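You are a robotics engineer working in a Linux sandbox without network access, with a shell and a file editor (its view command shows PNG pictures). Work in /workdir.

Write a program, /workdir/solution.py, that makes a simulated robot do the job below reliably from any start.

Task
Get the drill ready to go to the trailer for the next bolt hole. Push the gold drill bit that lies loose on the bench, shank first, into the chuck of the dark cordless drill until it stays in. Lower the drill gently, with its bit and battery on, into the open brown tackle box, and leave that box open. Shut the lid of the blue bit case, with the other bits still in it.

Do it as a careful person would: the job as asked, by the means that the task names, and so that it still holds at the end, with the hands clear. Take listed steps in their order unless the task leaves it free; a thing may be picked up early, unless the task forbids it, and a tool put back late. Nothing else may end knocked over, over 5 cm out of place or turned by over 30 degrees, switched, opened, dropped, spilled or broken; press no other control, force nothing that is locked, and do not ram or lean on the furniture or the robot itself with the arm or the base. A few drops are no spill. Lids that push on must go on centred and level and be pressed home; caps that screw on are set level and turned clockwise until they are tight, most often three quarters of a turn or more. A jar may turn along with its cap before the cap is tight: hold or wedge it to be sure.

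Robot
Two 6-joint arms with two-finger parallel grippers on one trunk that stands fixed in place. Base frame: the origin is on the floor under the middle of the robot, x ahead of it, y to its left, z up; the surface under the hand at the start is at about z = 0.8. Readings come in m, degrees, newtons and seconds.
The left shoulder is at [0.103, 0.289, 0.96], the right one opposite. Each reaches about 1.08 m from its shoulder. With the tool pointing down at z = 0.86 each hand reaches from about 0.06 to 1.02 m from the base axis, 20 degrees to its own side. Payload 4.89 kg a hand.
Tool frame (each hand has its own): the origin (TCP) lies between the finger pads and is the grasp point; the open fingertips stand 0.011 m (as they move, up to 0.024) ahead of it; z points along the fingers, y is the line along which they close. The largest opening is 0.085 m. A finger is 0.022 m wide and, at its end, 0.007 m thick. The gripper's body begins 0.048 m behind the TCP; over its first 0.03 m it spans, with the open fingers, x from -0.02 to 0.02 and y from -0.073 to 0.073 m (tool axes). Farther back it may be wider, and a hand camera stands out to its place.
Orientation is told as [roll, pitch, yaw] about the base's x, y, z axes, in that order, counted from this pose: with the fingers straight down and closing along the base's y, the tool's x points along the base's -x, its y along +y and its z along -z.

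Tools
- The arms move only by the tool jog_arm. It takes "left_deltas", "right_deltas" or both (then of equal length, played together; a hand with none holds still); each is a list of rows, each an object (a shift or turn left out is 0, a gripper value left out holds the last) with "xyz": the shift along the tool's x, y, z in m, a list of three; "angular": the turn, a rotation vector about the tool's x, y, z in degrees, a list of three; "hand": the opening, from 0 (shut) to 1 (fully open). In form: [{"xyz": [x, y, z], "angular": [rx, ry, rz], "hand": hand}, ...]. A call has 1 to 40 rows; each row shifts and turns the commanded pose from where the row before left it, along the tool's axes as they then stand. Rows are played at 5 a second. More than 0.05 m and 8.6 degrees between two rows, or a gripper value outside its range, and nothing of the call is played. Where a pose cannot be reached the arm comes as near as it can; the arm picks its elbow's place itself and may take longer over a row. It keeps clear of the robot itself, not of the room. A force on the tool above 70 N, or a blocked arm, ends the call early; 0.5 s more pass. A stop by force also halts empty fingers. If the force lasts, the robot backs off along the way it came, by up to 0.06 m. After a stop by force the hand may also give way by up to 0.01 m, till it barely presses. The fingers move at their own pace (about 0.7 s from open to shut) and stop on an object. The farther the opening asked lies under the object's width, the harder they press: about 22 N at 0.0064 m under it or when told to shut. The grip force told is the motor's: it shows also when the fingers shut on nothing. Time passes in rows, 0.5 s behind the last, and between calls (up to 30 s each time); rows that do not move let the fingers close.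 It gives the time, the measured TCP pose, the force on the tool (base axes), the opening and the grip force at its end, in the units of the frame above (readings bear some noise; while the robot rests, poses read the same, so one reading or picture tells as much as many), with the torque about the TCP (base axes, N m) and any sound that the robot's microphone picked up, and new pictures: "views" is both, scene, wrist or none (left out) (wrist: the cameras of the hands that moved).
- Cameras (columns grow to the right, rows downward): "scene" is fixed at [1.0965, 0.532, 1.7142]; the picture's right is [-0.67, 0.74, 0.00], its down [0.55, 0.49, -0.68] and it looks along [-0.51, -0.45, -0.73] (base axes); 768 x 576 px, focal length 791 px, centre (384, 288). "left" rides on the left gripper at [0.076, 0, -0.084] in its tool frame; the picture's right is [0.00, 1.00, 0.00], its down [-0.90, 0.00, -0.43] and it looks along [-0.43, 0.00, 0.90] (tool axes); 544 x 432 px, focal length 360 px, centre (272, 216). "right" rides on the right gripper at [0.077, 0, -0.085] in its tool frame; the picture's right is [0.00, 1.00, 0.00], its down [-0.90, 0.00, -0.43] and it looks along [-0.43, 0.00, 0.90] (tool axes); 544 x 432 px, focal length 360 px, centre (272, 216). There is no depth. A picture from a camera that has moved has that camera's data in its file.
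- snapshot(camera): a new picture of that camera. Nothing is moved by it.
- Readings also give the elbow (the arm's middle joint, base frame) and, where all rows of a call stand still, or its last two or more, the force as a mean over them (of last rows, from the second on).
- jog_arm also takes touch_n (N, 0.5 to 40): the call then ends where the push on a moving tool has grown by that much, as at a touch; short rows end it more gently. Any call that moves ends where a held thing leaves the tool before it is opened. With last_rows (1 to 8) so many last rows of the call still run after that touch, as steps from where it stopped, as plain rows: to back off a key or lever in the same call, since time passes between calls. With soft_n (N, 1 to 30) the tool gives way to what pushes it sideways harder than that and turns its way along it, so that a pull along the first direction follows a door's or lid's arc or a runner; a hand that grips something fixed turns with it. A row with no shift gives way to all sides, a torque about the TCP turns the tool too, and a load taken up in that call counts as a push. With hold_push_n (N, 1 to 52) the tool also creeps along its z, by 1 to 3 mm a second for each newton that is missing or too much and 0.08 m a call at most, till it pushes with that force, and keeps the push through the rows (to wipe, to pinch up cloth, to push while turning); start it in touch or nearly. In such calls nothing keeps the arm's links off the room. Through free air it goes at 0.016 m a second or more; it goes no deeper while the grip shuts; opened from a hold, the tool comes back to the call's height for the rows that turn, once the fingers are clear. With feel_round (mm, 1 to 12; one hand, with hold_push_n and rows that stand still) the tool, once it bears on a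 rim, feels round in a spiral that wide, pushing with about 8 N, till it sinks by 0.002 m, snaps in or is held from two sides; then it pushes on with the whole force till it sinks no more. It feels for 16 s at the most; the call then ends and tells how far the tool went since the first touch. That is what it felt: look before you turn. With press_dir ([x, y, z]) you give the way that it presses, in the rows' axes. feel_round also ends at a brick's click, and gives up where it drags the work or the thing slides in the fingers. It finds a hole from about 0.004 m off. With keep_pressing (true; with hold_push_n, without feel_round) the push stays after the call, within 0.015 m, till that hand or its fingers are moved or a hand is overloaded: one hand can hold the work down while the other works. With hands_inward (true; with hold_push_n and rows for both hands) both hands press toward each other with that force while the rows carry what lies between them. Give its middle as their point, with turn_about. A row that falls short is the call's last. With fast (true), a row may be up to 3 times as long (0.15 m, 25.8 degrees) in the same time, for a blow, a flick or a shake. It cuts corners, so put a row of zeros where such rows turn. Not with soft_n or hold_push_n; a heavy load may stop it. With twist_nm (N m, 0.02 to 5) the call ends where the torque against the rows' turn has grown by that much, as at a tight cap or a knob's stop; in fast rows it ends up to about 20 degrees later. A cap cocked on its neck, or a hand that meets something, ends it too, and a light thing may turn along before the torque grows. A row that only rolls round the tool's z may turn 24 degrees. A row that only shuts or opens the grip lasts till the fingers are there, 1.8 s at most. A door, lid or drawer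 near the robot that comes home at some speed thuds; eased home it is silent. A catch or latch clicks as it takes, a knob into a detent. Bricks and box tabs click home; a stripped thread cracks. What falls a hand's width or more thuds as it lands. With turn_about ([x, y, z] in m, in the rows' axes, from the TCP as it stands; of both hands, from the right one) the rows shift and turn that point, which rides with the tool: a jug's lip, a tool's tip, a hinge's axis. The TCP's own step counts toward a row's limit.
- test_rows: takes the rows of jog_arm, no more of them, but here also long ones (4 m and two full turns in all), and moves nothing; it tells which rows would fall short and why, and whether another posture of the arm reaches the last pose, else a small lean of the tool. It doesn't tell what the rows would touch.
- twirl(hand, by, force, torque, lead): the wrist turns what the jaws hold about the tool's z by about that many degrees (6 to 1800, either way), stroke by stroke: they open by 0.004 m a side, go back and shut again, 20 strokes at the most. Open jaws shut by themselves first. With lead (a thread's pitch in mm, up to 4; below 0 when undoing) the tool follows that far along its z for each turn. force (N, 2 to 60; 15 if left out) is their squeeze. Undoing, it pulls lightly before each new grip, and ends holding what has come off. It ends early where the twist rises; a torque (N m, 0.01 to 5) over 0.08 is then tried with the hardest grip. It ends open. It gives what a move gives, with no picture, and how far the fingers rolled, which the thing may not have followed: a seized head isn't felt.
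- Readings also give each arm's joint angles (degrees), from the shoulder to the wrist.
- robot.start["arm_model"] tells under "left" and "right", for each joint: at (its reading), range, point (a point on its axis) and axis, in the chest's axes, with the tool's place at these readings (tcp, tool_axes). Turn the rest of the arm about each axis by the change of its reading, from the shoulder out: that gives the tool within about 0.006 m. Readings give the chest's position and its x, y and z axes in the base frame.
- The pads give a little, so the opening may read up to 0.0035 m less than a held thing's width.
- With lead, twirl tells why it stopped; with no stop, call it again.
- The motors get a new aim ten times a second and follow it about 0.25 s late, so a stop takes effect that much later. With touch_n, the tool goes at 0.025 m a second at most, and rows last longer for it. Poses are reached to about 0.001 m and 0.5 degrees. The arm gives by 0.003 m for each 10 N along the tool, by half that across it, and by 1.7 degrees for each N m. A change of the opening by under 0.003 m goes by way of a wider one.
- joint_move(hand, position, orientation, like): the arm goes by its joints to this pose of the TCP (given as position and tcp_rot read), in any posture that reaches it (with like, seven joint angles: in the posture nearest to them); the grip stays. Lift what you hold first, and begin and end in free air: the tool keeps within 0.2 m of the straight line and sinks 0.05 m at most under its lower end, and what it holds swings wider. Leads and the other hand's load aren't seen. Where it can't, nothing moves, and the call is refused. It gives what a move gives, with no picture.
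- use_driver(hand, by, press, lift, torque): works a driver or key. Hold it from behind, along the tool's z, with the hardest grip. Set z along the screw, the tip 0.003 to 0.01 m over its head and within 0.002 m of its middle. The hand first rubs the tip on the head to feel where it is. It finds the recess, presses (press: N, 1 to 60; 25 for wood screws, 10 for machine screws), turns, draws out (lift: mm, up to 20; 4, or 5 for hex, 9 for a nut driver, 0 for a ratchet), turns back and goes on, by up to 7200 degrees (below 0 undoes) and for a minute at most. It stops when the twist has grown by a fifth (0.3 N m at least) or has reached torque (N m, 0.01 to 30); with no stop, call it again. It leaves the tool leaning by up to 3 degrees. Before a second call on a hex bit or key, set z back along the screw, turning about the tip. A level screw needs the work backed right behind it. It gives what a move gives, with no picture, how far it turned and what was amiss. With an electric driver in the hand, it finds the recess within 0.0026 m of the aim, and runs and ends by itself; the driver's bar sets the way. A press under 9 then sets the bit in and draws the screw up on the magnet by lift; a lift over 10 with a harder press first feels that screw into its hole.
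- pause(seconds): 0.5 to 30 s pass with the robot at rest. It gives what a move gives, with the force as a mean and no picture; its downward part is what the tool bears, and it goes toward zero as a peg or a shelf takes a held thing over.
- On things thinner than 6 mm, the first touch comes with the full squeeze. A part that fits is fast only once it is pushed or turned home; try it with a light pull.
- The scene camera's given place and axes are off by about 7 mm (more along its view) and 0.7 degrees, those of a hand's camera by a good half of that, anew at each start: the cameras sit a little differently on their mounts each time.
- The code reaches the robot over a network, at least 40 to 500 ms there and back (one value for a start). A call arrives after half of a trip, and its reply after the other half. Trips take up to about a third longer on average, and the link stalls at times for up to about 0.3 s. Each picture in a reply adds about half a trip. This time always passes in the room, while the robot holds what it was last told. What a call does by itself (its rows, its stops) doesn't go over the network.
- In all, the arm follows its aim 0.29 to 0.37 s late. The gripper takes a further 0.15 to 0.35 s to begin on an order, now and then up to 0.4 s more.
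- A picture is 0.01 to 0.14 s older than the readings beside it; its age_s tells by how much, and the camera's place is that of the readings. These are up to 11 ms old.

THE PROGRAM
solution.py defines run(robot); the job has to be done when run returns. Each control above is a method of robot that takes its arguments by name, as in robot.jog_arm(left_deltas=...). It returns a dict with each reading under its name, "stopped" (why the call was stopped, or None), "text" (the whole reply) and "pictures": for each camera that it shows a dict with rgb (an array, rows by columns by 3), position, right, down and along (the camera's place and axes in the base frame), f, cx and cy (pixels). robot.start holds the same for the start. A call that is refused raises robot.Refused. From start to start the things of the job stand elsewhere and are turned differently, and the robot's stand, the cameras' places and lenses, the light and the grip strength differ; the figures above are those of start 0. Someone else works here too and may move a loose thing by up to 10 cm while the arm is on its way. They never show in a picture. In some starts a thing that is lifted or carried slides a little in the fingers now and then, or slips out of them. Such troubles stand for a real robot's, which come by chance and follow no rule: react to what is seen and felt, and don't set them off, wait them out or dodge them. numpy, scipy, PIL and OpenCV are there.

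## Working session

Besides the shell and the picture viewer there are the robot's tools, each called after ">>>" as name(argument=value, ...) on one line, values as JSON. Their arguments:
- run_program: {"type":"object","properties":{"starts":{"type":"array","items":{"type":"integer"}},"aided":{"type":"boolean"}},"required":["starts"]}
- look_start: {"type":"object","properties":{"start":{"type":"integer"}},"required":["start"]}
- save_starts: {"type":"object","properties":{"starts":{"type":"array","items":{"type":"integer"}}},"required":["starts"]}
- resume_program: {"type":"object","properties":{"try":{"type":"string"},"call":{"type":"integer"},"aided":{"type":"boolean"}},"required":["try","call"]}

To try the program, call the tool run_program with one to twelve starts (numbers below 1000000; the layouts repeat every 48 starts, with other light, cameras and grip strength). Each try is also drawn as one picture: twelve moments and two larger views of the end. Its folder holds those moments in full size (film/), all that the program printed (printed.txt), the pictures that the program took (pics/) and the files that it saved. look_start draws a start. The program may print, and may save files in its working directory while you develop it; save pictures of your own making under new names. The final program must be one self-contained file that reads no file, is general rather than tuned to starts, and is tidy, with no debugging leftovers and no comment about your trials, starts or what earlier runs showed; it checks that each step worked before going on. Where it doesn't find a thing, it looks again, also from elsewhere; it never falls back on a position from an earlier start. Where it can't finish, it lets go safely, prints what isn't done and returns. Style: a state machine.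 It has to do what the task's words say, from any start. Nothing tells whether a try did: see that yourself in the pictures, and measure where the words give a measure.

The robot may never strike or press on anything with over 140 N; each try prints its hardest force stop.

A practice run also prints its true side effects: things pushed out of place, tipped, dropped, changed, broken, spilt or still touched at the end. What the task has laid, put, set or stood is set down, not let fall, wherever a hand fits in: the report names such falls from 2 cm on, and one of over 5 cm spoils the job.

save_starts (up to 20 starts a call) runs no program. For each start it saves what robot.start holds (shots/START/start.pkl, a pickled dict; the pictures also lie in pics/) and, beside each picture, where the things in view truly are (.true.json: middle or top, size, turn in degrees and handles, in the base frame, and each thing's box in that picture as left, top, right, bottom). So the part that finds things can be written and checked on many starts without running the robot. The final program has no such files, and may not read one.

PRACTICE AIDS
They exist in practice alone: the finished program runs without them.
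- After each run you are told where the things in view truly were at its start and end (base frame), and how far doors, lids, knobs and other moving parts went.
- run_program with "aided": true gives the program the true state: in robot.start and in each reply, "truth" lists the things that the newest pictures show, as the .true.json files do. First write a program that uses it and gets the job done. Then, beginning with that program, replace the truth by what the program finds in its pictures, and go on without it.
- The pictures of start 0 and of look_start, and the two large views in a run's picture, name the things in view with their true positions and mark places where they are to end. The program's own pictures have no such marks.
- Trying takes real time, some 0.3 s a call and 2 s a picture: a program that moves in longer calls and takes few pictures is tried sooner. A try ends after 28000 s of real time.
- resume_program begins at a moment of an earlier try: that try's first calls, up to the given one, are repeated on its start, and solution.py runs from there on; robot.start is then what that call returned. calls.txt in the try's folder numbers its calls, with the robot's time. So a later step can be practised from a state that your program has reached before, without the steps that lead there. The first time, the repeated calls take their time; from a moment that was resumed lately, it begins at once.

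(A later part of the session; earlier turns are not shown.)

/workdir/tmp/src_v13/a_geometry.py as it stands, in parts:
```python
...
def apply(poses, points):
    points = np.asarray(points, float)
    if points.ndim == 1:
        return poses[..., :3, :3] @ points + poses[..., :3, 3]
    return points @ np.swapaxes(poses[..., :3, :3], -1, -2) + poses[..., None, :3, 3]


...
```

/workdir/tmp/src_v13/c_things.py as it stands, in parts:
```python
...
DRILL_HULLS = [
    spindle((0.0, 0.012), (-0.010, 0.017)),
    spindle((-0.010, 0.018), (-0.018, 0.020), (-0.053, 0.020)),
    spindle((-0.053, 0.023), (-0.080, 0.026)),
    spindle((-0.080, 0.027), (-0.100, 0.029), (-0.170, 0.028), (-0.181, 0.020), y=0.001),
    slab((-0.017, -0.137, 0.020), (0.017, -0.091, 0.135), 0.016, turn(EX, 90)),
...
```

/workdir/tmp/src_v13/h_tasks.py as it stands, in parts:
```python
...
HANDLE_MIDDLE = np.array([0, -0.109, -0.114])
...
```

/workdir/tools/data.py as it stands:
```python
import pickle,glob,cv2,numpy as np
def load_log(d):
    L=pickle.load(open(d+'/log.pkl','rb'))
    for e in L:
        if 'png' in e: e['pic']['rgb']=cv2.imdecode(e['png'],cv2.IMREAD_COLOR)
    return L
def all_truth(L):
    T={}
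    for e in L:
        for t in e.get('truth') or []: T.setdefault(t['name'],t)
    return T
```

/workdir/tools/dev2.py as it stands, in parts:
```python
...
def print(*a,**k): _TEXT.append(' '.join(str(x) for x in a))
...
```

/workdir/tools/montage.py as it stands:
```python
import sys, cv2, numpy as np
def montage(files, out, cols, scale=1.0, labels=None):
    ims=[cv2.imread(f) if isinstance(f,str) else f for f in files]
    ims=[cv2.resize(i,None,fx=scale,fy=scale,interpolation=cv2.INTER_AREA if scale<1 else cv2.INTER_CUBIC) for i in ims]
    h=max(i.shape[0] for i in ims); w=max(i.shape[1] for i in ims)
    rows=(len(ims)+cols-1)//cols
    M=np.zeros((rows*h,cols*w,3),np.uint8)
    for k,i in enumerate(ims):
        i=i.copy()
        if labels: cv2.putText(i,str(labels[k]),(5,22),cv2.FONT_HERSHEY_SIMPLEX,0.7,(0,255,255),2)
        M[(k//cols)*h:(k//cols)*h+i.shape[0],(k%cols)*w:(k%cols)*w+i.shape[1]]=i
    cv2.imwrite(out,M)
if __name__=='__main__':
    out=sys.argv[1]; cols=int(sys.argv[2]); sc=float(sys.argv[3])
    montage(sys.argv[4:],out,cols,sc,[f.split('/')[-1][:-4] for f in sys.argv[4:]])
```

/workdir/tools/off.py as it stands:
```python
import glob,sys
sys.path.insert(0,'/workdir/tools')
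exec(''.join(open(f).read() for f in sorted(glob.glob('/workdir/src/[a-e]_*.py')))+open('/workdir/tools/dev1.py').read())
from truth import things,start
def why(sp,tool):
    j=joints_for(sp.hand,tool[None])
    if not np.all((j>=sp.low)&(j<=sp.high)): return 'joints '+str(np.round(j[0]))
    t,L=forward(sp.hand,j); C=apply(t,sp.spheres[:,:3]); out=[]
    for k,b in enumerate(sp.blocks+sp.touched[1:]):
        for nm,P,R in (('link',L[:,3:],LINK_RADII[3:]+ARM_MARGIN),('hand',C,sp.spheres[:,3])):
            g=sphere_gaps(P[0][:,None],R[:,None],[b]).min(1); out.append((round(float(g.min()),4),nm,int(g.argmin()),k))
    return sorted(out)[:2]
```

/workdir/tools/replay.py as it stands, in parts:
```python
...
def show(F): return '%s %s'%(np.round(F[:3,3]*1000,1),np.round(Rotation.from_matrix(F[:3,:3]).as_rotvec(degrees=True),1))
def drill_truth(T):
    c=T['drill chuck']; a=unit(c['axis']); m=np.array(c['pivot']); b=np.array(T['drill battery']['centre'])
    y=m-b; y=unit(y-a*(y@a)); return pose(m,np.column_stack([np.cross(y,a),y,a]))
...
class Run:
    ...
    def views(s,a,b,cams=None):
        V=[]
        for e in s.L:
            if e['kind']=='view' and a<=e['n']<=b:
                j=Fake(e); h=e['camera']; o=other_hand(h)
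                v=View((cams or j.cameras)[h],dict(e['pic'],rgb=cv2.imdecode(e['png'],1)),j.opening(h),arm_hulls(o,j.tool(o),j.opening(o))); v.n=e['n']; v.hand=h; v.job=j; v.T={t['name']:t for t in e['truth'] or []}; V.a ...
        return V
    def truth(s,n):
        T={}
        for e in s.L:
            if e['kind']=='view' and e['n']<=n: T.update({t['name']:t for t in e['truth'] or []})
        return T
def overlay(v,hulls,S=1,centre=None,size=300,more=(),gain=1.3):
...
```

```bash
cd /workdir && ls runs/071_start480004 runs/071_start480004/film; ls runs/071_start480004/pics | tail -50 | tr '\n' ' '; cat runs/071_start480004/printed.txt | tail -30; grep -n "set_drill_down" -A45 runs/071_start480004/log.txt | cut -c1-220 | head -90
```

```text
runs/071_start480004:
calls.txt
film
film.png
log.pkl
log.txt
pics
printed.txt
solution.py

runs/071_start480004/film:
00_0s.png
01_83s.png
02_129s.png
03_253s.png
04_440s.png
05_634s.png
06_783s.png
07_1073s.png
08_1470s.png
09_1910s.png
10_2118s.png
11_2439s.png
852_right.json 852_right.png 855_right.json 855_right.png 859_right.json 859_right.png 868_left.json 868_left.png 879_right.json 879_right.png 887_left.json 887_left.png 891_left.json 891_left.png 895_left.json 895_left.png 900_right.json 900_right.png 904_right.json 904_right.png 908_right.json 908_right.png 918_left.json 918_left.png 928_right.json 928_right.png 935_left.json 935_left.png 938_left.json 938_left.png 942_left.json 942_left.png 947_right.json 947_right.png 950_right.json 950_right.png 954_right.json 954_right.png 964_left.json 964_left.png 974_right.json 974_right.png 986_left.json 986_left.png 990_left.json 990_left.png 994_left.json 994_left.png 998_left.json 998_left.png Setback: stopped in row 9 (right hand): the held thing left the tool; the commanded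 pose i / Setback: not found: drill / Setback: not found: drill / Setback: not found: drill / Setback: not found: drill / Setback: not found: drill / Setback: not found: drill / Not done: lower the drill into the box; shut the bit case. / calls 1212 setbacks 19 t 2438
13:[60] t=129 set_drill_down
14-   [62] stop: stopped in row 28 (right hand): the force on the tool changed by as much as was asked; the commanded pose now 
15-        touch_n 5 f [ -1.3   0.3 -11.2] tq [ 0.05 -0.06 -0.01] w 0.0431 g 32.7 q [ 34.7  45.7   0.   69.3 114.5  94.3  99.5]
16-      box [-3.29 -0.3 ] 0.2 | case [-4.08  0.7 ] lid 112.3/112.0 | drill0 [ 0.8  1.3 -0.5] [ 0.2 -0.2  0.1] | bit [ 1.16 -1.83 -0.5 ] | sup 0.57 0.79 0.92 0.00 1.00 cpu 0
17-[70] t=158 survey
18-      box [-3.13 -0.11] 0.2 | case [-3.94  0.75] lid 112.3/112.0 | drill0 [ 1.8  1.7 -0.6] [ 0.2 -0.3 -0.2] | bit [ 0.34 -1.21 -0.5 ] | sup 0.57 0.79 0.92 0.78 1.00 cpu 2
19-[98] t=211 decide
20-      box [-3.13 -0.11] 0.2 | case [-3.94  0.75] lid 112.3/112.0 | drill0 [ 1.8  1.7 -0.6] [ 0.2 -0.3 -0.2] | bit [ 0.34 -1.21 -0.5 ] | sup 0.57 0.79 0.92 0.78 1.00 cpu 1
21-[100] t=215 pick_bit
22-      box [-3.13 -0.11] 0.2 | case [-3.94  0.75] lid 112.3/112.0 | drill0 [ 1.8  1.7 -0.6] [ 0.2 -0.3 -0.2] | bit [-1.38  1.77 -0.61] | sup 0.57 0.79 0.92 0.78 0.87 cpu 0
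23-[121] t=253 present_bit
24-   [122] stop: stopped in row 9 (right hand): the held thing left the tool; the commanded pose is now the measured one
25-        touch_n None f [-0.1  0.4  0.7] tq [-0.01  0.    0.03] w 0.0 g 26.9 q [  25.9   15.5    0.    91.2  115.4   92.1 -114.7]
26-   [122] heard: thud
27-Setback: stopped in row 9 (right hand): the held thing left the tool; the commanded pose is now the measured one
28-[122] t=256 recover
29-      box [-3.13 -0.11] 0.2 | case [-3.94  0.75] lid 112.3/112.0 | drill0 [ 1.8  1.7 -0.6] [ 0.2 -0.3 -0.2] | bit [-17.5   -1.19  -0.5 ] | sup 0.57 0.79 0.92 0.78 0.87 cpu 0
30-[123] t=257 survey
31-      box [-2.76 -0.31] 0.2 | case [-4.04  0.66] lid 112.3/112.0 | drill0 [ 1.7  1.7 -0.6] [ 0.2 -0.3 -0.1] | bit [-0.22 -0.65 -0.5 ] | sup 0.57 0.79 0.92 0.78 1.00 cpu 4
32-[151] t=312 decide
33-      box [-2.76 -0.31] 0.2 | case [-4.04  0.66] lid 112.3/112.0 | drill0 [ 1.7  1.7 -0.6] [ 0.2 -0.3 -0.1] | bit [-0.22 -0.65 -0.5 ] | sup 0.57 0.79 0.92 0.78 1.00 cpu 1
34-[153] t=316 pick_bit
35-      box [-2.76 -0.31] 0.2 | case [-4.04  0.66] lid 112.3/112.0 | drill0 [ 1.7  1.7 -0.6] [ 0.2 -0.3 -0.1] | bit [-2.36  2.15 -0.41] | sup 0.57 0.79 0.92 0.78 0.90 cpu 1
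36-[175] t=356 present_bit
37-      box [-2.76 -0.31] 0.2 | case [-4.04  0.66] lid 112.3/112.0 | drill0 [ 1.7  1.7 -0.6] [ 0.2 -0.3 -0.1] | bit [-1.21  1.01  1.44] | sup 0.57 0.79 0.92 0.78 0.90 cpu 1
38-[185] t=374 insert_bit
39-      # hole [ 0.16 -0.85  0.43] c 0.83 cos -0.62
40-      # hole [ 0.16 -0.85  0.43] c 0.83 cos -0.62
41-      # hole [ 0.16 -1.35  0.43] c 0.75 cos -0.81
42-   [202] stop: stopped in row 23 (right hand): the force on the tool changed by as much as was asked; the commanded pose now 
43-        touch_n 3 f [-0.1  0.9  1. ] tq [ 0.   -0.01  0.  ] w 0.0094 g 33.2 q [ 10.8  37.    0.  105.8 204.2  30.8 -37.5]
44-      # push 4.5 steps 2 end [ -1.2   -2.37 -18.45] f [-0.75 -0.28  8.74] grip right 33.4
45-      box [-2.76 -0.31] 0.2 | case [-4.04  0.66] lid 112.3/112.0 | drill0 [ 1.7  1.7 -0.6] [ 0.2 -0.3  0.2] | bit [-0.36  1.62  1.68] | sup 0.57 0.79 0.92 0.78 0.90 cpu 0
46-[205] t=414 press_bit
47-   [207] heard: snap
48-      # push 20 steps 2 end [ -1.6   -3.08 -19.69] f [-1.7  -0.62 13.07] grip right 32.9
49-      box [-2.76 -0.31] 0.2 | case [-4.04  0.66] lid 112.3/112.0 | drill0 [ 1.7  1.7 -0.6] [ 0.2 -0.3  0.2] | bit [-1.1   1.94  1.3 ] | sup 0.57 0.79 0.92 0.78 0.90 cpu 0
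50-[208] t=418 try_bit
51-      box [-2.76 -0.31] 0.2 | case [-4.04  0.66] lid 112.3/112.0 | drill0 [ 0.7  2.1 -0.7] [0.4 0.2 0.5] | sup 0.57 0.79 0.92 0.78 cpu 0
52-[216] t=434 survey
53-      # sign True 0 [0.14 0.15 0.11 0.   0.12 0.1 ]
54-      box [-2.26 -0.24] 0.3 | case [-3.98  0.65] lid 112.3/112.0 | drill0 [ 1.2  2.1 -0.7] [0.4 0.2 0.4] | sup 0.57 0.79 0.92 0.78 cpu 1
55-[246] t=489 decide
56-      box [-2.26 -0.24] 0.3 | case [-3.98  0.65] lid 112.3/112.0 | drill0 [ 1.2  2.1 -0.7] [0.4 0.2 0.4] | sup 0.57 0.79 0.92 0.78 cpu 1
57-[247] t=490 take_drill
58-      box [-2.26 -0.24] 0.3 | case [-3.98  0.65] lid 112.3/112.0 | drill0 [-0.6  2.8 -0.3] [0.2 0.1 0.2] | sup 0.57 0.79 0.92 0.89 cpu 0
--
65:[270] t=538 set_drill_down
66-   [274] stop: stopped in row 24 (left hand): the force on the tool changed by as much as was asked; the commanded pose now l
67-        touch_n 5 f [  0.    0.3 -13.5] tq [-0.19 -0.11  0.  ] w 0.0432 g 33.6 q [ 24.4  74.7   0.   15.9 113.6  93.1 -53.2]
68-   [291] TRUE MOVE black cordless drill [-6. -2.  0.] -165.0 -165.0
69-   [291] TRUE MOVE large drill bit [-19.  -7.  -8.] 150.0 148.0
70-      box [-2.26 -0.24] 0.3 | case [-3.98  0.65] lid 112.3/112.0 | drill0 [-69.3  -6.4 -28.5] [  3.4 -29.    9.3] | sup 0.57 0.79 0.92 0.00 cpu 0
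71-[294] t=602 survey
72-Setback: not found: drill
73-[437] t=891 recover
74-       cpu 0
75-[437] t=891 get_ready
76-       cpu 0
77-[441] t=901 survey
78-Setback: not found: drill
79-[596] t=1209 recover
80-       cpu 0
81-[596] t=1209 get_ready
82-       cpu 0
83-[600] t=1220 survey
84-Setback: not found: drill
85-[756] t=1533 recover
86-       cpu 0
87-[756] t=1533 get_ready
88-       cpu 0
89-[760] t=1543 survey
90-Setback: not found: drill
91-[915] t=1851 recover
92-       cpu 0
93-[915] t=1851 get_ready
94-       cpu 0
95-[919] t=1861 survey
96-Setback: not found: drill
97-[1054] t=2123 recover
98-       cpu 0
99-[1054] t=2123 get_ready
100-       cpu 0
101-[1058] t=2133 survey
102-Setback: not found: drill
103-Not done: lower the drill into the box; shut the bit case.
104-calls 1212 setbacks 19 t 2438
```

```bash
cd /workdir && cat tools/dev2.py; echo -----; cat tools/replay.py; echo ----; cat tools/vt.py | head -60
```

```text
# ---------------- development harness (not part of the final file) ----------------
import pickle, time, traceback, builtins
_TEXT=[]
def print(*a,**k): _TEXT.append(' '.join(str(x) for x in a))
np.set_printoptions(precision=2,suppress=True,linewidth=200)
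def show(F): return '%s %s'%(np.round(F[:3,3]*1000,1),np.round(Rotation.from_matrix(F[:3,:3]).as_rotvec(degrees=True),1))
def drill_truth(T):
    c=T['drill chuck']; a=unit(c['axis']); m=np.array(c['pivot']); b=np.array(T['drill battery']['centre'])
    y=m-b; y=unit(y-a*(y@a)); return pose(m,np.column_stack([np.cross(y,a),y,a]))
class Tap:
    def __init__(s,robot): s.r=robot; s.n=0; s.T={}; s.last=None; s.Refused=robot.Refused; s.start=robot.start; s.job=None
    def __getattr__(s,k):
        f=getattr(s.r,k)
        def g(**kw):
            r=f(**kw); s.n+=1; s.last=r
            if r.get('stopped'):
                print('   [%d] stop:'%s.n,r['stopped'][:110])
                h='left' if 'left_deltas' in kw else 'right'
                print('        touch_n',kw.get('touch_n'),'f',np.array(r[h+'_ft_force']),'tq',np.array(r[h+'_torque']),'w',r[h+'_gripper_width'],'g',r[h+'_grip_force'],'q',np.array(r[h+'_joint angles']))
            LOG.append(dict(kind='call',n=s.n,name=k,kw=kw,r={a:b for a,b in r.items() if a not in('pictures',)}))
            for l in r['text'].split('\n'):
                if l.startswith('heard'): print('   [%d]'%s.n,l)
            for t in r.get('truth') or []:
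                o=s.T.get(t['name']); key='centre' if 'centre' in t else 'top'
                if o and not s.job.stowed and t['name'] in('large drill bit','black cordless drill','blue bit case','tackle box','brown tackle box') and key in o and (s.job.load is None or t['name'] not in ('large drill bit','black cordless drill')):
                    d=np.subtract(t[key],o[key])
                    if np.abs(d).max()>0.0025: print('   [%d] TRUE MOVE'%s.n,t['name'],d*1000,o.get('yaw'),t.get('yaw'))
                if o and t['name']=='drill chuck' and abs(t['now']-o['now'])>0.5: print('   [%d] CHUCK'%s.n,o['now'],t['now'])
                s.T[t['name']]=t
            return r
        return g
LOG=[]
def _errors(job):
    T=job.robot.T; S=job.scene; out=[]
    if S is None: return ''
    B=T.get('tackle box')
    if B: out.append('box %s %.1f'%((np.array(S.box.place[:2])-B['top'][:2])*1000,(S.box.place[2]-B['yaw']+180)%360-180))
    L=T.get('blue bit case lid')
    if L: out.append('case %s lid %.1f/%.1f'%((np.array(S.case.place[:2])-L['pivot'][:2])*1000,S.case.place[3],L['now']))
    if 'drill chuck' in T and 'drill battery' in T: out.append('drill%d %s'%(S.drill.rest,show(inverse(drill_truth(T))@(job.load_frame() if job.holds('drill') else S.drill.frame))))
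    b=T.get('large drill bit')
    if b and (S.bit is not None or job.holds('bit')): out.append('bit %s'%((apply(job.load_frame() if job.holds('bit') else S.bit.frame,0.058*EZ)-b['centre'])*1000))
    out.append('sup '+' '.join('%.2f'%t.support for t in (S.wood,S.box,S.case,S.drill,S.bit) if t is not None))
    return ' | '.join(out)
def _wrap(name):
    f=getattr(Job,name)
    def g(s,*a,**k):
        print('[%d] t=%.0f %s'%(s.robot.n,s.reading['time_s'],name),flush=True); t=time.process_time()
        LOG.append(dict(kind='state',name=name,n=s.robot.n,state=pickle.dumps(_state(s))))
        try: r=f(s,*a,**k)
        except Setback: raise
        except Exception: print('Traceback',traceback.format_exc()[-900:]); raise
        if s.load is not None and s.robot.T: s.robot.snapshot(camera='scene')
        print('     ',_errors(s),'cpu %.0f'%(time.process_time()-t)); return r
    setattr(Job,name,g)
def _plain(o):
    if isinstance(o,(Thing,Scene,Load,Hold,Grip)): return (type(o).__name__,{k:_plain(v) for k,v in o.__dict__.items()})
    return o
def _state(s):
    d={k:_plain(v) for k,v in s.__dict__.items() if k not in('robot','reading','cameras','calibration')}
    d['cams']={h:(c.mount,c.cast) for h,c in s.cameras.items()}; d['tools']={h:s.tool(h) for h in HANDS}; d['openings']={h:s.opening(h) for h in HANDS}; return d
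for _n in STATES: _wrap(_n)
_look=Job.look
def _logged(s,hand):
    v=_look(s,hand); r=s.robot.last; p=r['pictures'][hand]
    LOG.append(dict(kind='view',n=s.robot.n,camera=hand,pic={k:x for k,x in p.items() if k!='rgb'},png=cv2.imencode('.png',v.rgb)[1],tools={h:s.tool(h) for h in HANDS},truth=r.get('truth'),opening={h:s.opening(h) for h in HANDS},state=pickle.dumps(_state(s))))
    return v
Job.look=_logged
_hole=hole_in
_J=[]
def hole_in(view,chuck):
    r=_hole(view,chuck); F=drill_truth(_J[0].robot.T) if 'drill chuck' in _J[0].robot.T and 'drill battery' in _J[0].robot.T else chuck
    print('      # hole',apply(inverse(F),r[0])*1000,'c %.2f cos %.2f'%(r[1],unit(r[0]-view.frame[:3,3])@chuck[:3,2])); return r
_sees=Job.sees_bit_in_chuck
def _sees_logged(s,views):
    n=s.robot.n; r=_sees(s,views); print('      # sign',r,s.robot.n-n,np.array([bit_sign(s.scene.drill.frame,v,s.hulls_but('drill')) for v in views])); return r
Job.sees_bit_in_chuck=_sees_logged
_push=Job.push_in
def _push_logged(s,hand,axis,n,steps):
    k=s.robot.n; r=_push(s,hand,axis,n,steps); F=s.scene.drill.frame
    print('      # push',n,'steps',s.robot.n-k,'end',apply(inverse(F),(s.load_frame() if s.load else s.tool(hand))[:3,3])*1000,'f',s.reading[hand+'_mean force']@F[:3,:3],'grip',hand,s.reading[hand+'_grip_force']); return r
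Job.push_in=_push_logged
_allow=Job.allow_for_slide
def _allowed(s,hand,leave):
    _allow(s,hand,leave); print('      # slide',(s.load.pose@leave.grip.tool)[:3,3]*1000,'shift',(s.leave.loaded[0]-leave.loaded[0])[:3,3]*1000)
Job.allow_for_slide=_allowed
_route=Job.route
def _routed(s,space,goal):
    t=time.process_time(); q=_route(s,space,goal)
    if s.holds('drill') and space.hand==s.load.hand and q is not None: print('      # route len %.2f tilt %.0f cpu %.0f'%(np.linalg.norm(np.diff(q[:,:3,3],axis=0),axis=1).sum(),np.degrees(np.arccos(-q[:,2,2].clip(-1,1))).max(),time.process_time()-t))
    return q
Job.route=_routed
_jog=Job.jog
def _jogged(s,hand,rows,**k):
    r=_jog(s,hand,rows,**k)
    if 'feel_round' in k: print('   FEEL',r)
    return r
Job.jog=_jogged
def run(robot):
    tap=Tap(robot); job=tap.job=Job(tap); _J[:]=[job]
    for t in robot.start.get('truth') or []: tap.T[t['name']]=t
    try: job.run()
    except Exception: print(traceback.format_exc()[-1500:])
    print('calls',tap.n,'setbacks',job.setbacks,'t %.0f'%job.reading['time_s'])
    pickle.dump(LOG,open('log.pkl','wb')); open('log.txt','w').write('\n'.join(_TEXT)+'\n')
    builtins.print(' / '.join(l.strip()[:90] for l in _TEXT if l.startswith(('Setback','The job','Not done','calls','Traceback')))[-450:])
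-----
import glob,sys,pickle
sys.path.insert(0,'/workdir/tools')
exec('\n'.join(open(f).read() for f in sorted(glob.glob('/workdir/src/[a-z]_*.py'))))
from montage import montage
np.set_printoptions(precision=2,suppress=True,linewidth=200)
def show(F): return '%s %s'%(np.round(F[:3,3]*1000,1),np.round(Rotation.from_matrix(F[:3,:3]).as_rotvec(degrees=True),1))
def drill_truth(T):
    c=T['drill chuck']; a=unit(c['axis']); m=np.array(c['pivot']); b=np.array(T['drill battery']['centre'])
    y=m-b; y=unit(y-a*(y@a)); return pose(m,np.column_stack([np.cross(y,a),y,a]))
def rich(o):
    if isinstance(o,tuple) and len(o)==2 and isinstance(o[0],str) and isinstance(o[1],dict): return globals()[o[0]](**{k:rich(v) for k,v in o[1].items() if k in globals()[o[0]].__dataclass_fields__})
    return o
class Fake(Job):
    def __init__(s,e):
        d=pickle.loads(e['state']); s.__dict__.update({k:rich(v) for k,v in d.items()}); s.cameras={h:Camera(CAMERA_MOUNT) for h in HANDS}
        for h in HANDS: s.cameras[h].mount,s.cameras[h].cast=d['cams'][h]
    def tool(s,h): return s.tools[h]
    def opening(s,h): return s.openings[h]
class Run:
    def __init__(s,d): s.L=pickle.load(open('/workdir/runs/'+d+'/log.pkl','rb'))
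    def job(s,n): return Fake([e for e in s.L if e['n']<=n][-1])
    def state(s,n): return Fake([e for e in s.L if e['n']<=n and e['kind']=='state'][-1])
    def views(s,a,b,cams=None):
        V=[]
        for e in s.L:
            if e['kind']=='view' and a<=e['n']<=b:
                j=Fake(e); h=e['camera']; o=other_hand(h)
                v=View((cams or j.cameras)[h],dict(e['pic'],rgb=cv2.imdecode(e['png'],1)),j.opening(h),arm_hulls(o,j.tool(o),j.opening(o))); v.n=e['n']; v.hand=h; v.job=j; v.T={t['name']:t for t in e['truth'] or []}; V.append(v)
        return V
    def truth(s,n):
        T={}
        for e in s.L:
            if e['kind']=='view' and e['n']<=n: T.update({t['name']:t for t in e['truth'] or []})
        return T
def overlay(v,hulls,S=1,centre=None,size=300,more=(),gain=1.3):
    im=cv2.resize(v.rgb[:,:,::-1],None,fx=S,fy=S,interpolation=cv2.INTER_CUBIC); im=np.clip(im*gain,0,255).astype(np.uint8)
    for H,col in ((hulls,(0,255,0)),(more,(255,0,255))):
      for h in H:
        uv=v.project(h)
        if abs(uv).max()<5000: cv2.polylines(im,[cv2.convexHull(np.round(((uv+0.5)*S-0.5)*8).astype(np.int32))],True,col,1,cv2.LINE_AA,3)
    if centre is not None:
        c=v.project(centre)*S; im=cv2.getRectSubPix(im,(size,size),(float(c[0]),float(c[1])))
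    return im
def why(sp,tool):
    j=joints_for(sp.hand,tool[None])
    if not np.all((j>=sp.low)&(j<=sp.high)): return 'joints '+str(np.round(j[0]))
    t,L=forward(sp.hand,j); C=apply(t,sp.spheres[:,:3]); out=[]
    for k,b in enumerate(sp.blocks+sp.touched[1:]):
        for nm,P,R in (('link',L[:,3:],LINK_RADII[3:]+ARM_MARGIN),('hand',C,sp.spheres[:,3])):
            g=sphere_gaps(P[0][:,None],R[:,None],[b]).min(1); out.append((round(float(g.min()),4),nm,int(g.argmin()),k))
    return sorted(out)[:2]
----
exec(open('/workdir/tools/off.py').read())
from data import *
from montage import montage
np.set_printoptions(precision=2,suppress=True,linewidth=160)
def true_world(T):
    W={}
    B=T.get('tackle box')
    if B: W['box']=placed([*B['top'][:2],B['yaw']])
    L=T['blue bit case lid']; W['case']=placed([*L['pivot'][:2],np.degrees(np.arctan2(L['axis'][0],-L['axis'][1]))]); W['lid']=L['now']
    W['bench']=np.array([L['pivot'][0]-0.7262+0.241,L['pivot'][1]-0.2922+0.087,45])
    c=T['drill chuck']; a=unit(c['axis']); m=np.array(c['pivot']); D=T['black cordless drill']
    if a[2]>0.5: W['drill']=placed([m[0],m[1],np.degrees(np.arctan2(a[0],-a[1]))])@DRILL_RESTS[0]
    else:
        y=m-np.array(D['centre']); y=unit(y-a*(y@a)); side=np.sign(np.cross(y,a)[2]); R=DRILL_RESTS[1 if side>0 else 2]; W['drill']=placed([m[0],m[1],np.degrees(np.arctan2(a[1],a[0])-np.arctan2(R[1,2],R[0,2]))])@R
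    if 'large drill bit' in T: b=T['large drill bit']; W['bit']=(np.array(b['centre']),b['yaw'])
    return W
exec(''.join(open(f).read() for f in sorted(glob.glob('/workdir/src/[f-h]_*.py'))))
def views_of(L):
    cams={h:Camera(CAMERA_MOUNT) for h in HANDS}; V=[]
    for e in L:
        c=e['camera']
        if c=='scene': continue
        o=HANDS[c=='left']; v=View(cams[c],e['pic'],e['opening'][c],arm_hulls(o,e['tools'][o],e['opening'][o])); v.hand=c; v.e=e; V.append(v)
    return V,cams
def true_things(W):
    yaw=lambda F:np.degrees(np.arctan2(F[1,0],F[0,0])); P=lambda F:(F[0,3],F[1,3],yaw(F))
    r=0 if W['drill'][2,2]>0.5 else 1 if W['drill'][2,0]>0 else 2
    T={'wood':Thing('wood',tuple(W['bench'])),'case':Thing('case',P(W['case'])+(W['lid'],)),'drill':Thing('drill',P(W['drill']@inverse(DRILL_RESTS[r])),r)}
    if 'box' in W: T['box']=Thing('box',P(W['box']))
    return T
def bare_of(v,T):
    cover=v.mask([h for t in T.values() for h in t.hulls]+[corners(T['wood'].blocks[2])])|v.hidden
    return v.mask([apply(T['wood'].frame,BENCH_TOP)])&(1-cv2.dilate(cover,np.ones((9,9),np.uint8)))
def calibrated(d,bench=True):
    L=load_log(d); W=true_world(all_truth(L)); V,cams=views_of(L); C=Calibration(cams.values())
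    for v in V[:2]: C.add_fingers(v)
    C.solve()
    for h in HANDS: cams[h].cast=colour_cast([v for v in V if v.hand==h][:4])
    if bench:
        for v in V[:8]: C.add_bench(v,bare_of(v,true_things(W)))
        C.solve()
    return V,W,C
def plane(v,F,xr,yr,res,step=0.02,gain=1.6):
    from pic import grid
    xs=np.arange(xr[0],xr[1],res); ys=np.arange(yr[1],yr[0],-res); X,Y=np.meshgrid(xs,ys)
    uv=v.project(apply(F,np.stack([X,Y,0*X],-1).reshape(-1,3))).reshape(*X.shape,2).astype(np.float32)
    return grid(np.clip(cv2.remap(v.rgb[:,:,::-1].copy(),uv,None,cv2.INTER_CUBIC)*gain,0,255).astype(np.uint8),xr,yr,res,step)

def true_hulls(W):
    return {'box':[apply(W['box'],h) for h in BOX_HULLS],'case':[apply(W['case'],h) for h in case_hulls(W['lid'])],'drill':[apply(W['drill'],h) for h in DRILL_HULLS],'board':[apply(placed(W['bench']),h) for h in BOARD_HULLS]}
def overlay(v,hulls,S=2,centre=None,size=300):
    im=cv2.resize(v.rgb[:,:,::-1],None,fx=S,fy=S,interpolation=cv2.INTER_CUBIC); im=np.clip(im*1.3,0,255).astype(np.uint8)
    for h in hulls:
        uv=v.project(h)
        if abs(uv).max()<5000: cv2.polylines(im,[cv2.convexHull(np.round(((uv+0.5)*S-0.5)*8).astype(np.int32))],True,(0,255,0),1,cv2.LINE_AA,3)
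    if centre is not None:
        c=v.project(centre)*S; im=cv2.getRectSubPix(im,(size,size),(float(c[0]),float(c[1])))
    return im
CL=['other','bench','box','case','drill','board']
def labels(v,W):
```

```bash
cd /workdir && cat > tmp/r1.py <<'E'
exec(open('/workdir/tools/replay.py').read())
R=Run('071_start480004')
V=R.views(294,437)
print([(v.n,v.hand) for v in V])
F=drill_truth(R.truth(437)); print(show(F))
H=[apply(F,h) for h in DRILL_HULLS]
ims=[overlay(v,H,S=2,centre=apply(F,HANDLE_MIDDLE),size=420) for v in V]
ims=[cv2.resize(i,(280,280),interpolation=cv2.INTER_AREA) for i in ims]
while len(ims)%6: ims.append(0*ims[0])
cv2.imwrite('/workdir/tmp/r1.png',np.vstack([np.hstack(ims[k:k+6]) for k in range(0,len(ims),6)]))
for e in R.L:
    if e['kind']=='call' and 268<=e['n']<=294:
        r=e['r']; T={t['name']:t for t in r.get('truth') or []}
        print(e['n'],e['name'],r.get('left_position'),r.get('left_tcp_rot'),r.get('left_mean force',r.get('left_ft_force')),r.get('left_torque'),r.get('left_gripper_width'),T.get('drill chuck',{}).get('axis'),T.get('drill chuck',{}).get('pivot'))
E
python tmp/r1.py
```

```text
[(302, 'left'), (306, 'left'), (310, 'left'), (314, 'right'), (318, 'right'), (322, 'right'), (330, 'left'), (340, 'right'), (348, 'left'), (352, 'left'), (356, 'left'), (361, 'right'), (365, 'right'), (369, 'right'), (378, 'left'), (388, 'right'), (395, 'left'), (398, 'left'), (402, 'left'), (407, 'right'), (410, 'right'), (414, 'right'), (423, 'left'), (433, 'right')]
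[ 865. -185.  966.] [  46.9  -16.  -162.4]
268 pause [0.8932, -0.085, 1.0837] [27.2, -17.7, -77.6] [0.08, -0.08, -13.15] [-0.18, -0.13, -0.01] 0.0432 [-0.58, 0.37, 0.73] [0.849, -0.134, 1.195]
269 snapshot None None None None None [-0.58, 0.37, 0.73] [0.849, -0.134, 1.195]
270 snapshot None None None None None [-0.58, 0.37, 0.73] [0.849, -0.134, 1.195]
271 jog_arm [0.9101, -0.0868, 1.0337] [27.3, -18.0, -77.6] [0.09, 0.0, -13.37] [-0.19, -0.16, -0.01] 0.0432 [-0.58, 0.38, 0.72] [0.865, -0.135, 1.145]
272 jog_arm [0.9148, -0.0894, 0.977] [23.4, -16.7, -76.4] [0.2, -0.8, -13.2] [-0.16, -0.11, 0.04] 0.0432 [-0.53, 0.37, 0.76] [0.877, -0.139, 1.091]
273 jog_arm [0.9137, -0.0943, 0.9244] [23.7, -13.3, -79.0] [-0.02, -0.06, -13.18] [-0.17, -0.12, 0.0] 0.0432 [-0.51, 0.35, 0.79] [0.875, -0.148, 1.035]
274 jog_arm [0.9109, -0.0981, 0.885] [20.5, -11.2, -79.0] [0.0, 0.3, -13.5] [-0.19, -0.11, 0.0] 0.0432 [-0.45, 0.31, 0.84] [0.88, -0.159, 0.995]
275 jog_arm [0.9124, -0.0985, 0.8853] [20.4, -11.9, -78.9] [0.07, -0.03, -13.01] [-0.13, -0.12, -0.02] 0.0432 [-0.45, 0.32, 0.84] [0.881, -0.158, 0.996]
276 jog_arm [0.9115, -0.0983, 0.8851] [20.4, -11.6, -79.0] [0.45, -0.21, -10.75] [0.08, -0.05, -0.02] 0.0432 [-0.45, 0.31, 0.84] [0.88, -0.158, 0.996]
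277 jog_arm [0.9111, -0.0984, 0.884] [20.4, -11.4, -79.0] [1.26, -1.23, -8.36] [0.16, -0.06, -0.04] 0.0432 [-0.45, 0.3, 0.84] [0.881, -0.16, 0.994]
278 jog_arm [0.9106, -0.0981, 0.8818] [20.4, -11.4, -79.0] [1.31, -1.37, -8.53] [0.12, -0.04, -0.06] 0.0432 [-0.44, 0.27, 0.85] [0.882, -0.163, 0.99]
279 jog_arm [0.9106, -0.0981, 0.8818] [20.4, -11.4, -79.0] [0.69, -0.74, -9.13] [0.13, -0.05, -0.05] 0.0432 [-0.44, 0.27, 0.85] [0.882, -0.163, 0.99]
280 jog_arm [0.9112, -0.098, 0.8794] [20.3, -11.4, -78.9] [0.81, -1.02, -8.95] [0.07, 0.0, -0.01] 0.0432 [-0.44, 0.25, 0.86] [0.884, -0.167, 0.986]
281 jog_arm [0.9109, -0.0979, 0.8793] [20.4, -11.4, -79.0] [0.54, -0.64, -9.72] [0.15, -0.01, -0.05] 0.0432 [-0.44, 0.25, 0.86] [0.884, -0.167, 0.986]
282 jog_arm [0.9105, -0.0987, 0.8769] [20.4, -11.3, -79.1] [1.33, -0.6, -8.9] [0.19, -0.07, -0.08] 0.0432 [-0.43, 0.22, 0.87] [0.885, -0.171, 0.981]
283 jog_arm [0.9097, -0.0983, 0.8756] [20.3, -11.3, -79.0] [0.95, -0.75, -9.19] [0.19, -0.04, -0.05] 0.0432 [-0.43, 0.2, 0.88] [0.885, -0.173, 0.979]
284 jog_arm [0.91, -0.0983, 0.8744] [20.3, -11.3, -79.0] [0.82, -1.23, -8.51] [0.2, 0.02, -0.01] 0.0432 [-0.43, 0.19, 0.88] [0.886, -0.174, 0.977]
285 jog_arm [0.9101, -0.0983, 0.873] [20.3, -11.3, -79.0] [0.85, -1.45, -8.62] [0.17, 0.0, 0.01] 0.0432 [-0.43, 0.18, 0.89] [0.887, -0.176, 0.975]
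286 jog_arm [0.9107, -0.0988, 0.8726] [20.4, -11.2, -79.1] [0.36, 0.93, -7.87] [0.23, -0.02, -0.09] 0.0432 [-0.43, 0.17, 0.89] [0.888, -0.177, 0.974]
287 jog_arm [0.9107, -0.0987, 0.8726] [20.3, -11.3, -79.1] [0.41, -0.22, -6.6] [0.24, 0.04, -0.05] 0.0432 [-0.42, 0.17, 0.89] [0.888, -0.177, 0.974]
288 jog_arm [0.9107, -0.0987, 0.8725] [20.3, -11.3, -79.1] [0.64, -1.35, -3.6] [0.24, 0.04, -0.11] 0.0432 [-0.42, 0.17, 0.89] [0.888, -0.177, 0.974]
289 jog_arm [0.9106, -0.0986, 0.8725] [20.4, -11.3, -79.1] [1.42, -1.78, -0.27] [0.2, 0.0, -0.13] 0.0432 [-0.43, 0.17, 0.89] [0.888, -0.177, 0.974]
290 jog_arm [0.9106, -0.0986, 0.8731] [20.4, -11.3, -78.8] [-0.01, -0.28, -0.13] [0.26, 0.08, 0.01] 0.0619 [-0.46, 0.16, 0.87] [0.88, -0.18, 0.972]
291 jog_arm [0.9013, -0.0846, 0.9059] [18.3, -12.1, -78.8] [-0.3, 0.6, -0.7] [0.0, 0.02, 0.02] 0.0619 [-0.54, 0.13, 0.83] [0.865, -0.185, 0.966]
292 jog_arm [0.8973, -0.0733, 0.9579] [18.5, -11.7, -78.4] [0.06, -0.14, 0.25] [-0.01, -0.02, -0.01] 0.0619 [-0.54, 0.13, 0.83] [0.865, -0.185, 0.966]
293 jog_arm [0.8923, -0.0521, 1.0163] [18.6, -11.7, -78.9] [-0.6, -0.4, 0.6] [-0.01, 0.0, -0.02] 0.0619 [-0.54, 0.13, 0.83] [0.865, -0.185, 0.966]
294 jog_arm [0.8798, -0.0404, 1.0636] [18.6, -11.7, -78.4] [-0.03, 0.28, -0.07] [-0.03, -0.03, 0.01] 0.0619 [-0.54, 0.13, 0.83] [0.865, -0.185, 0.966]
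```

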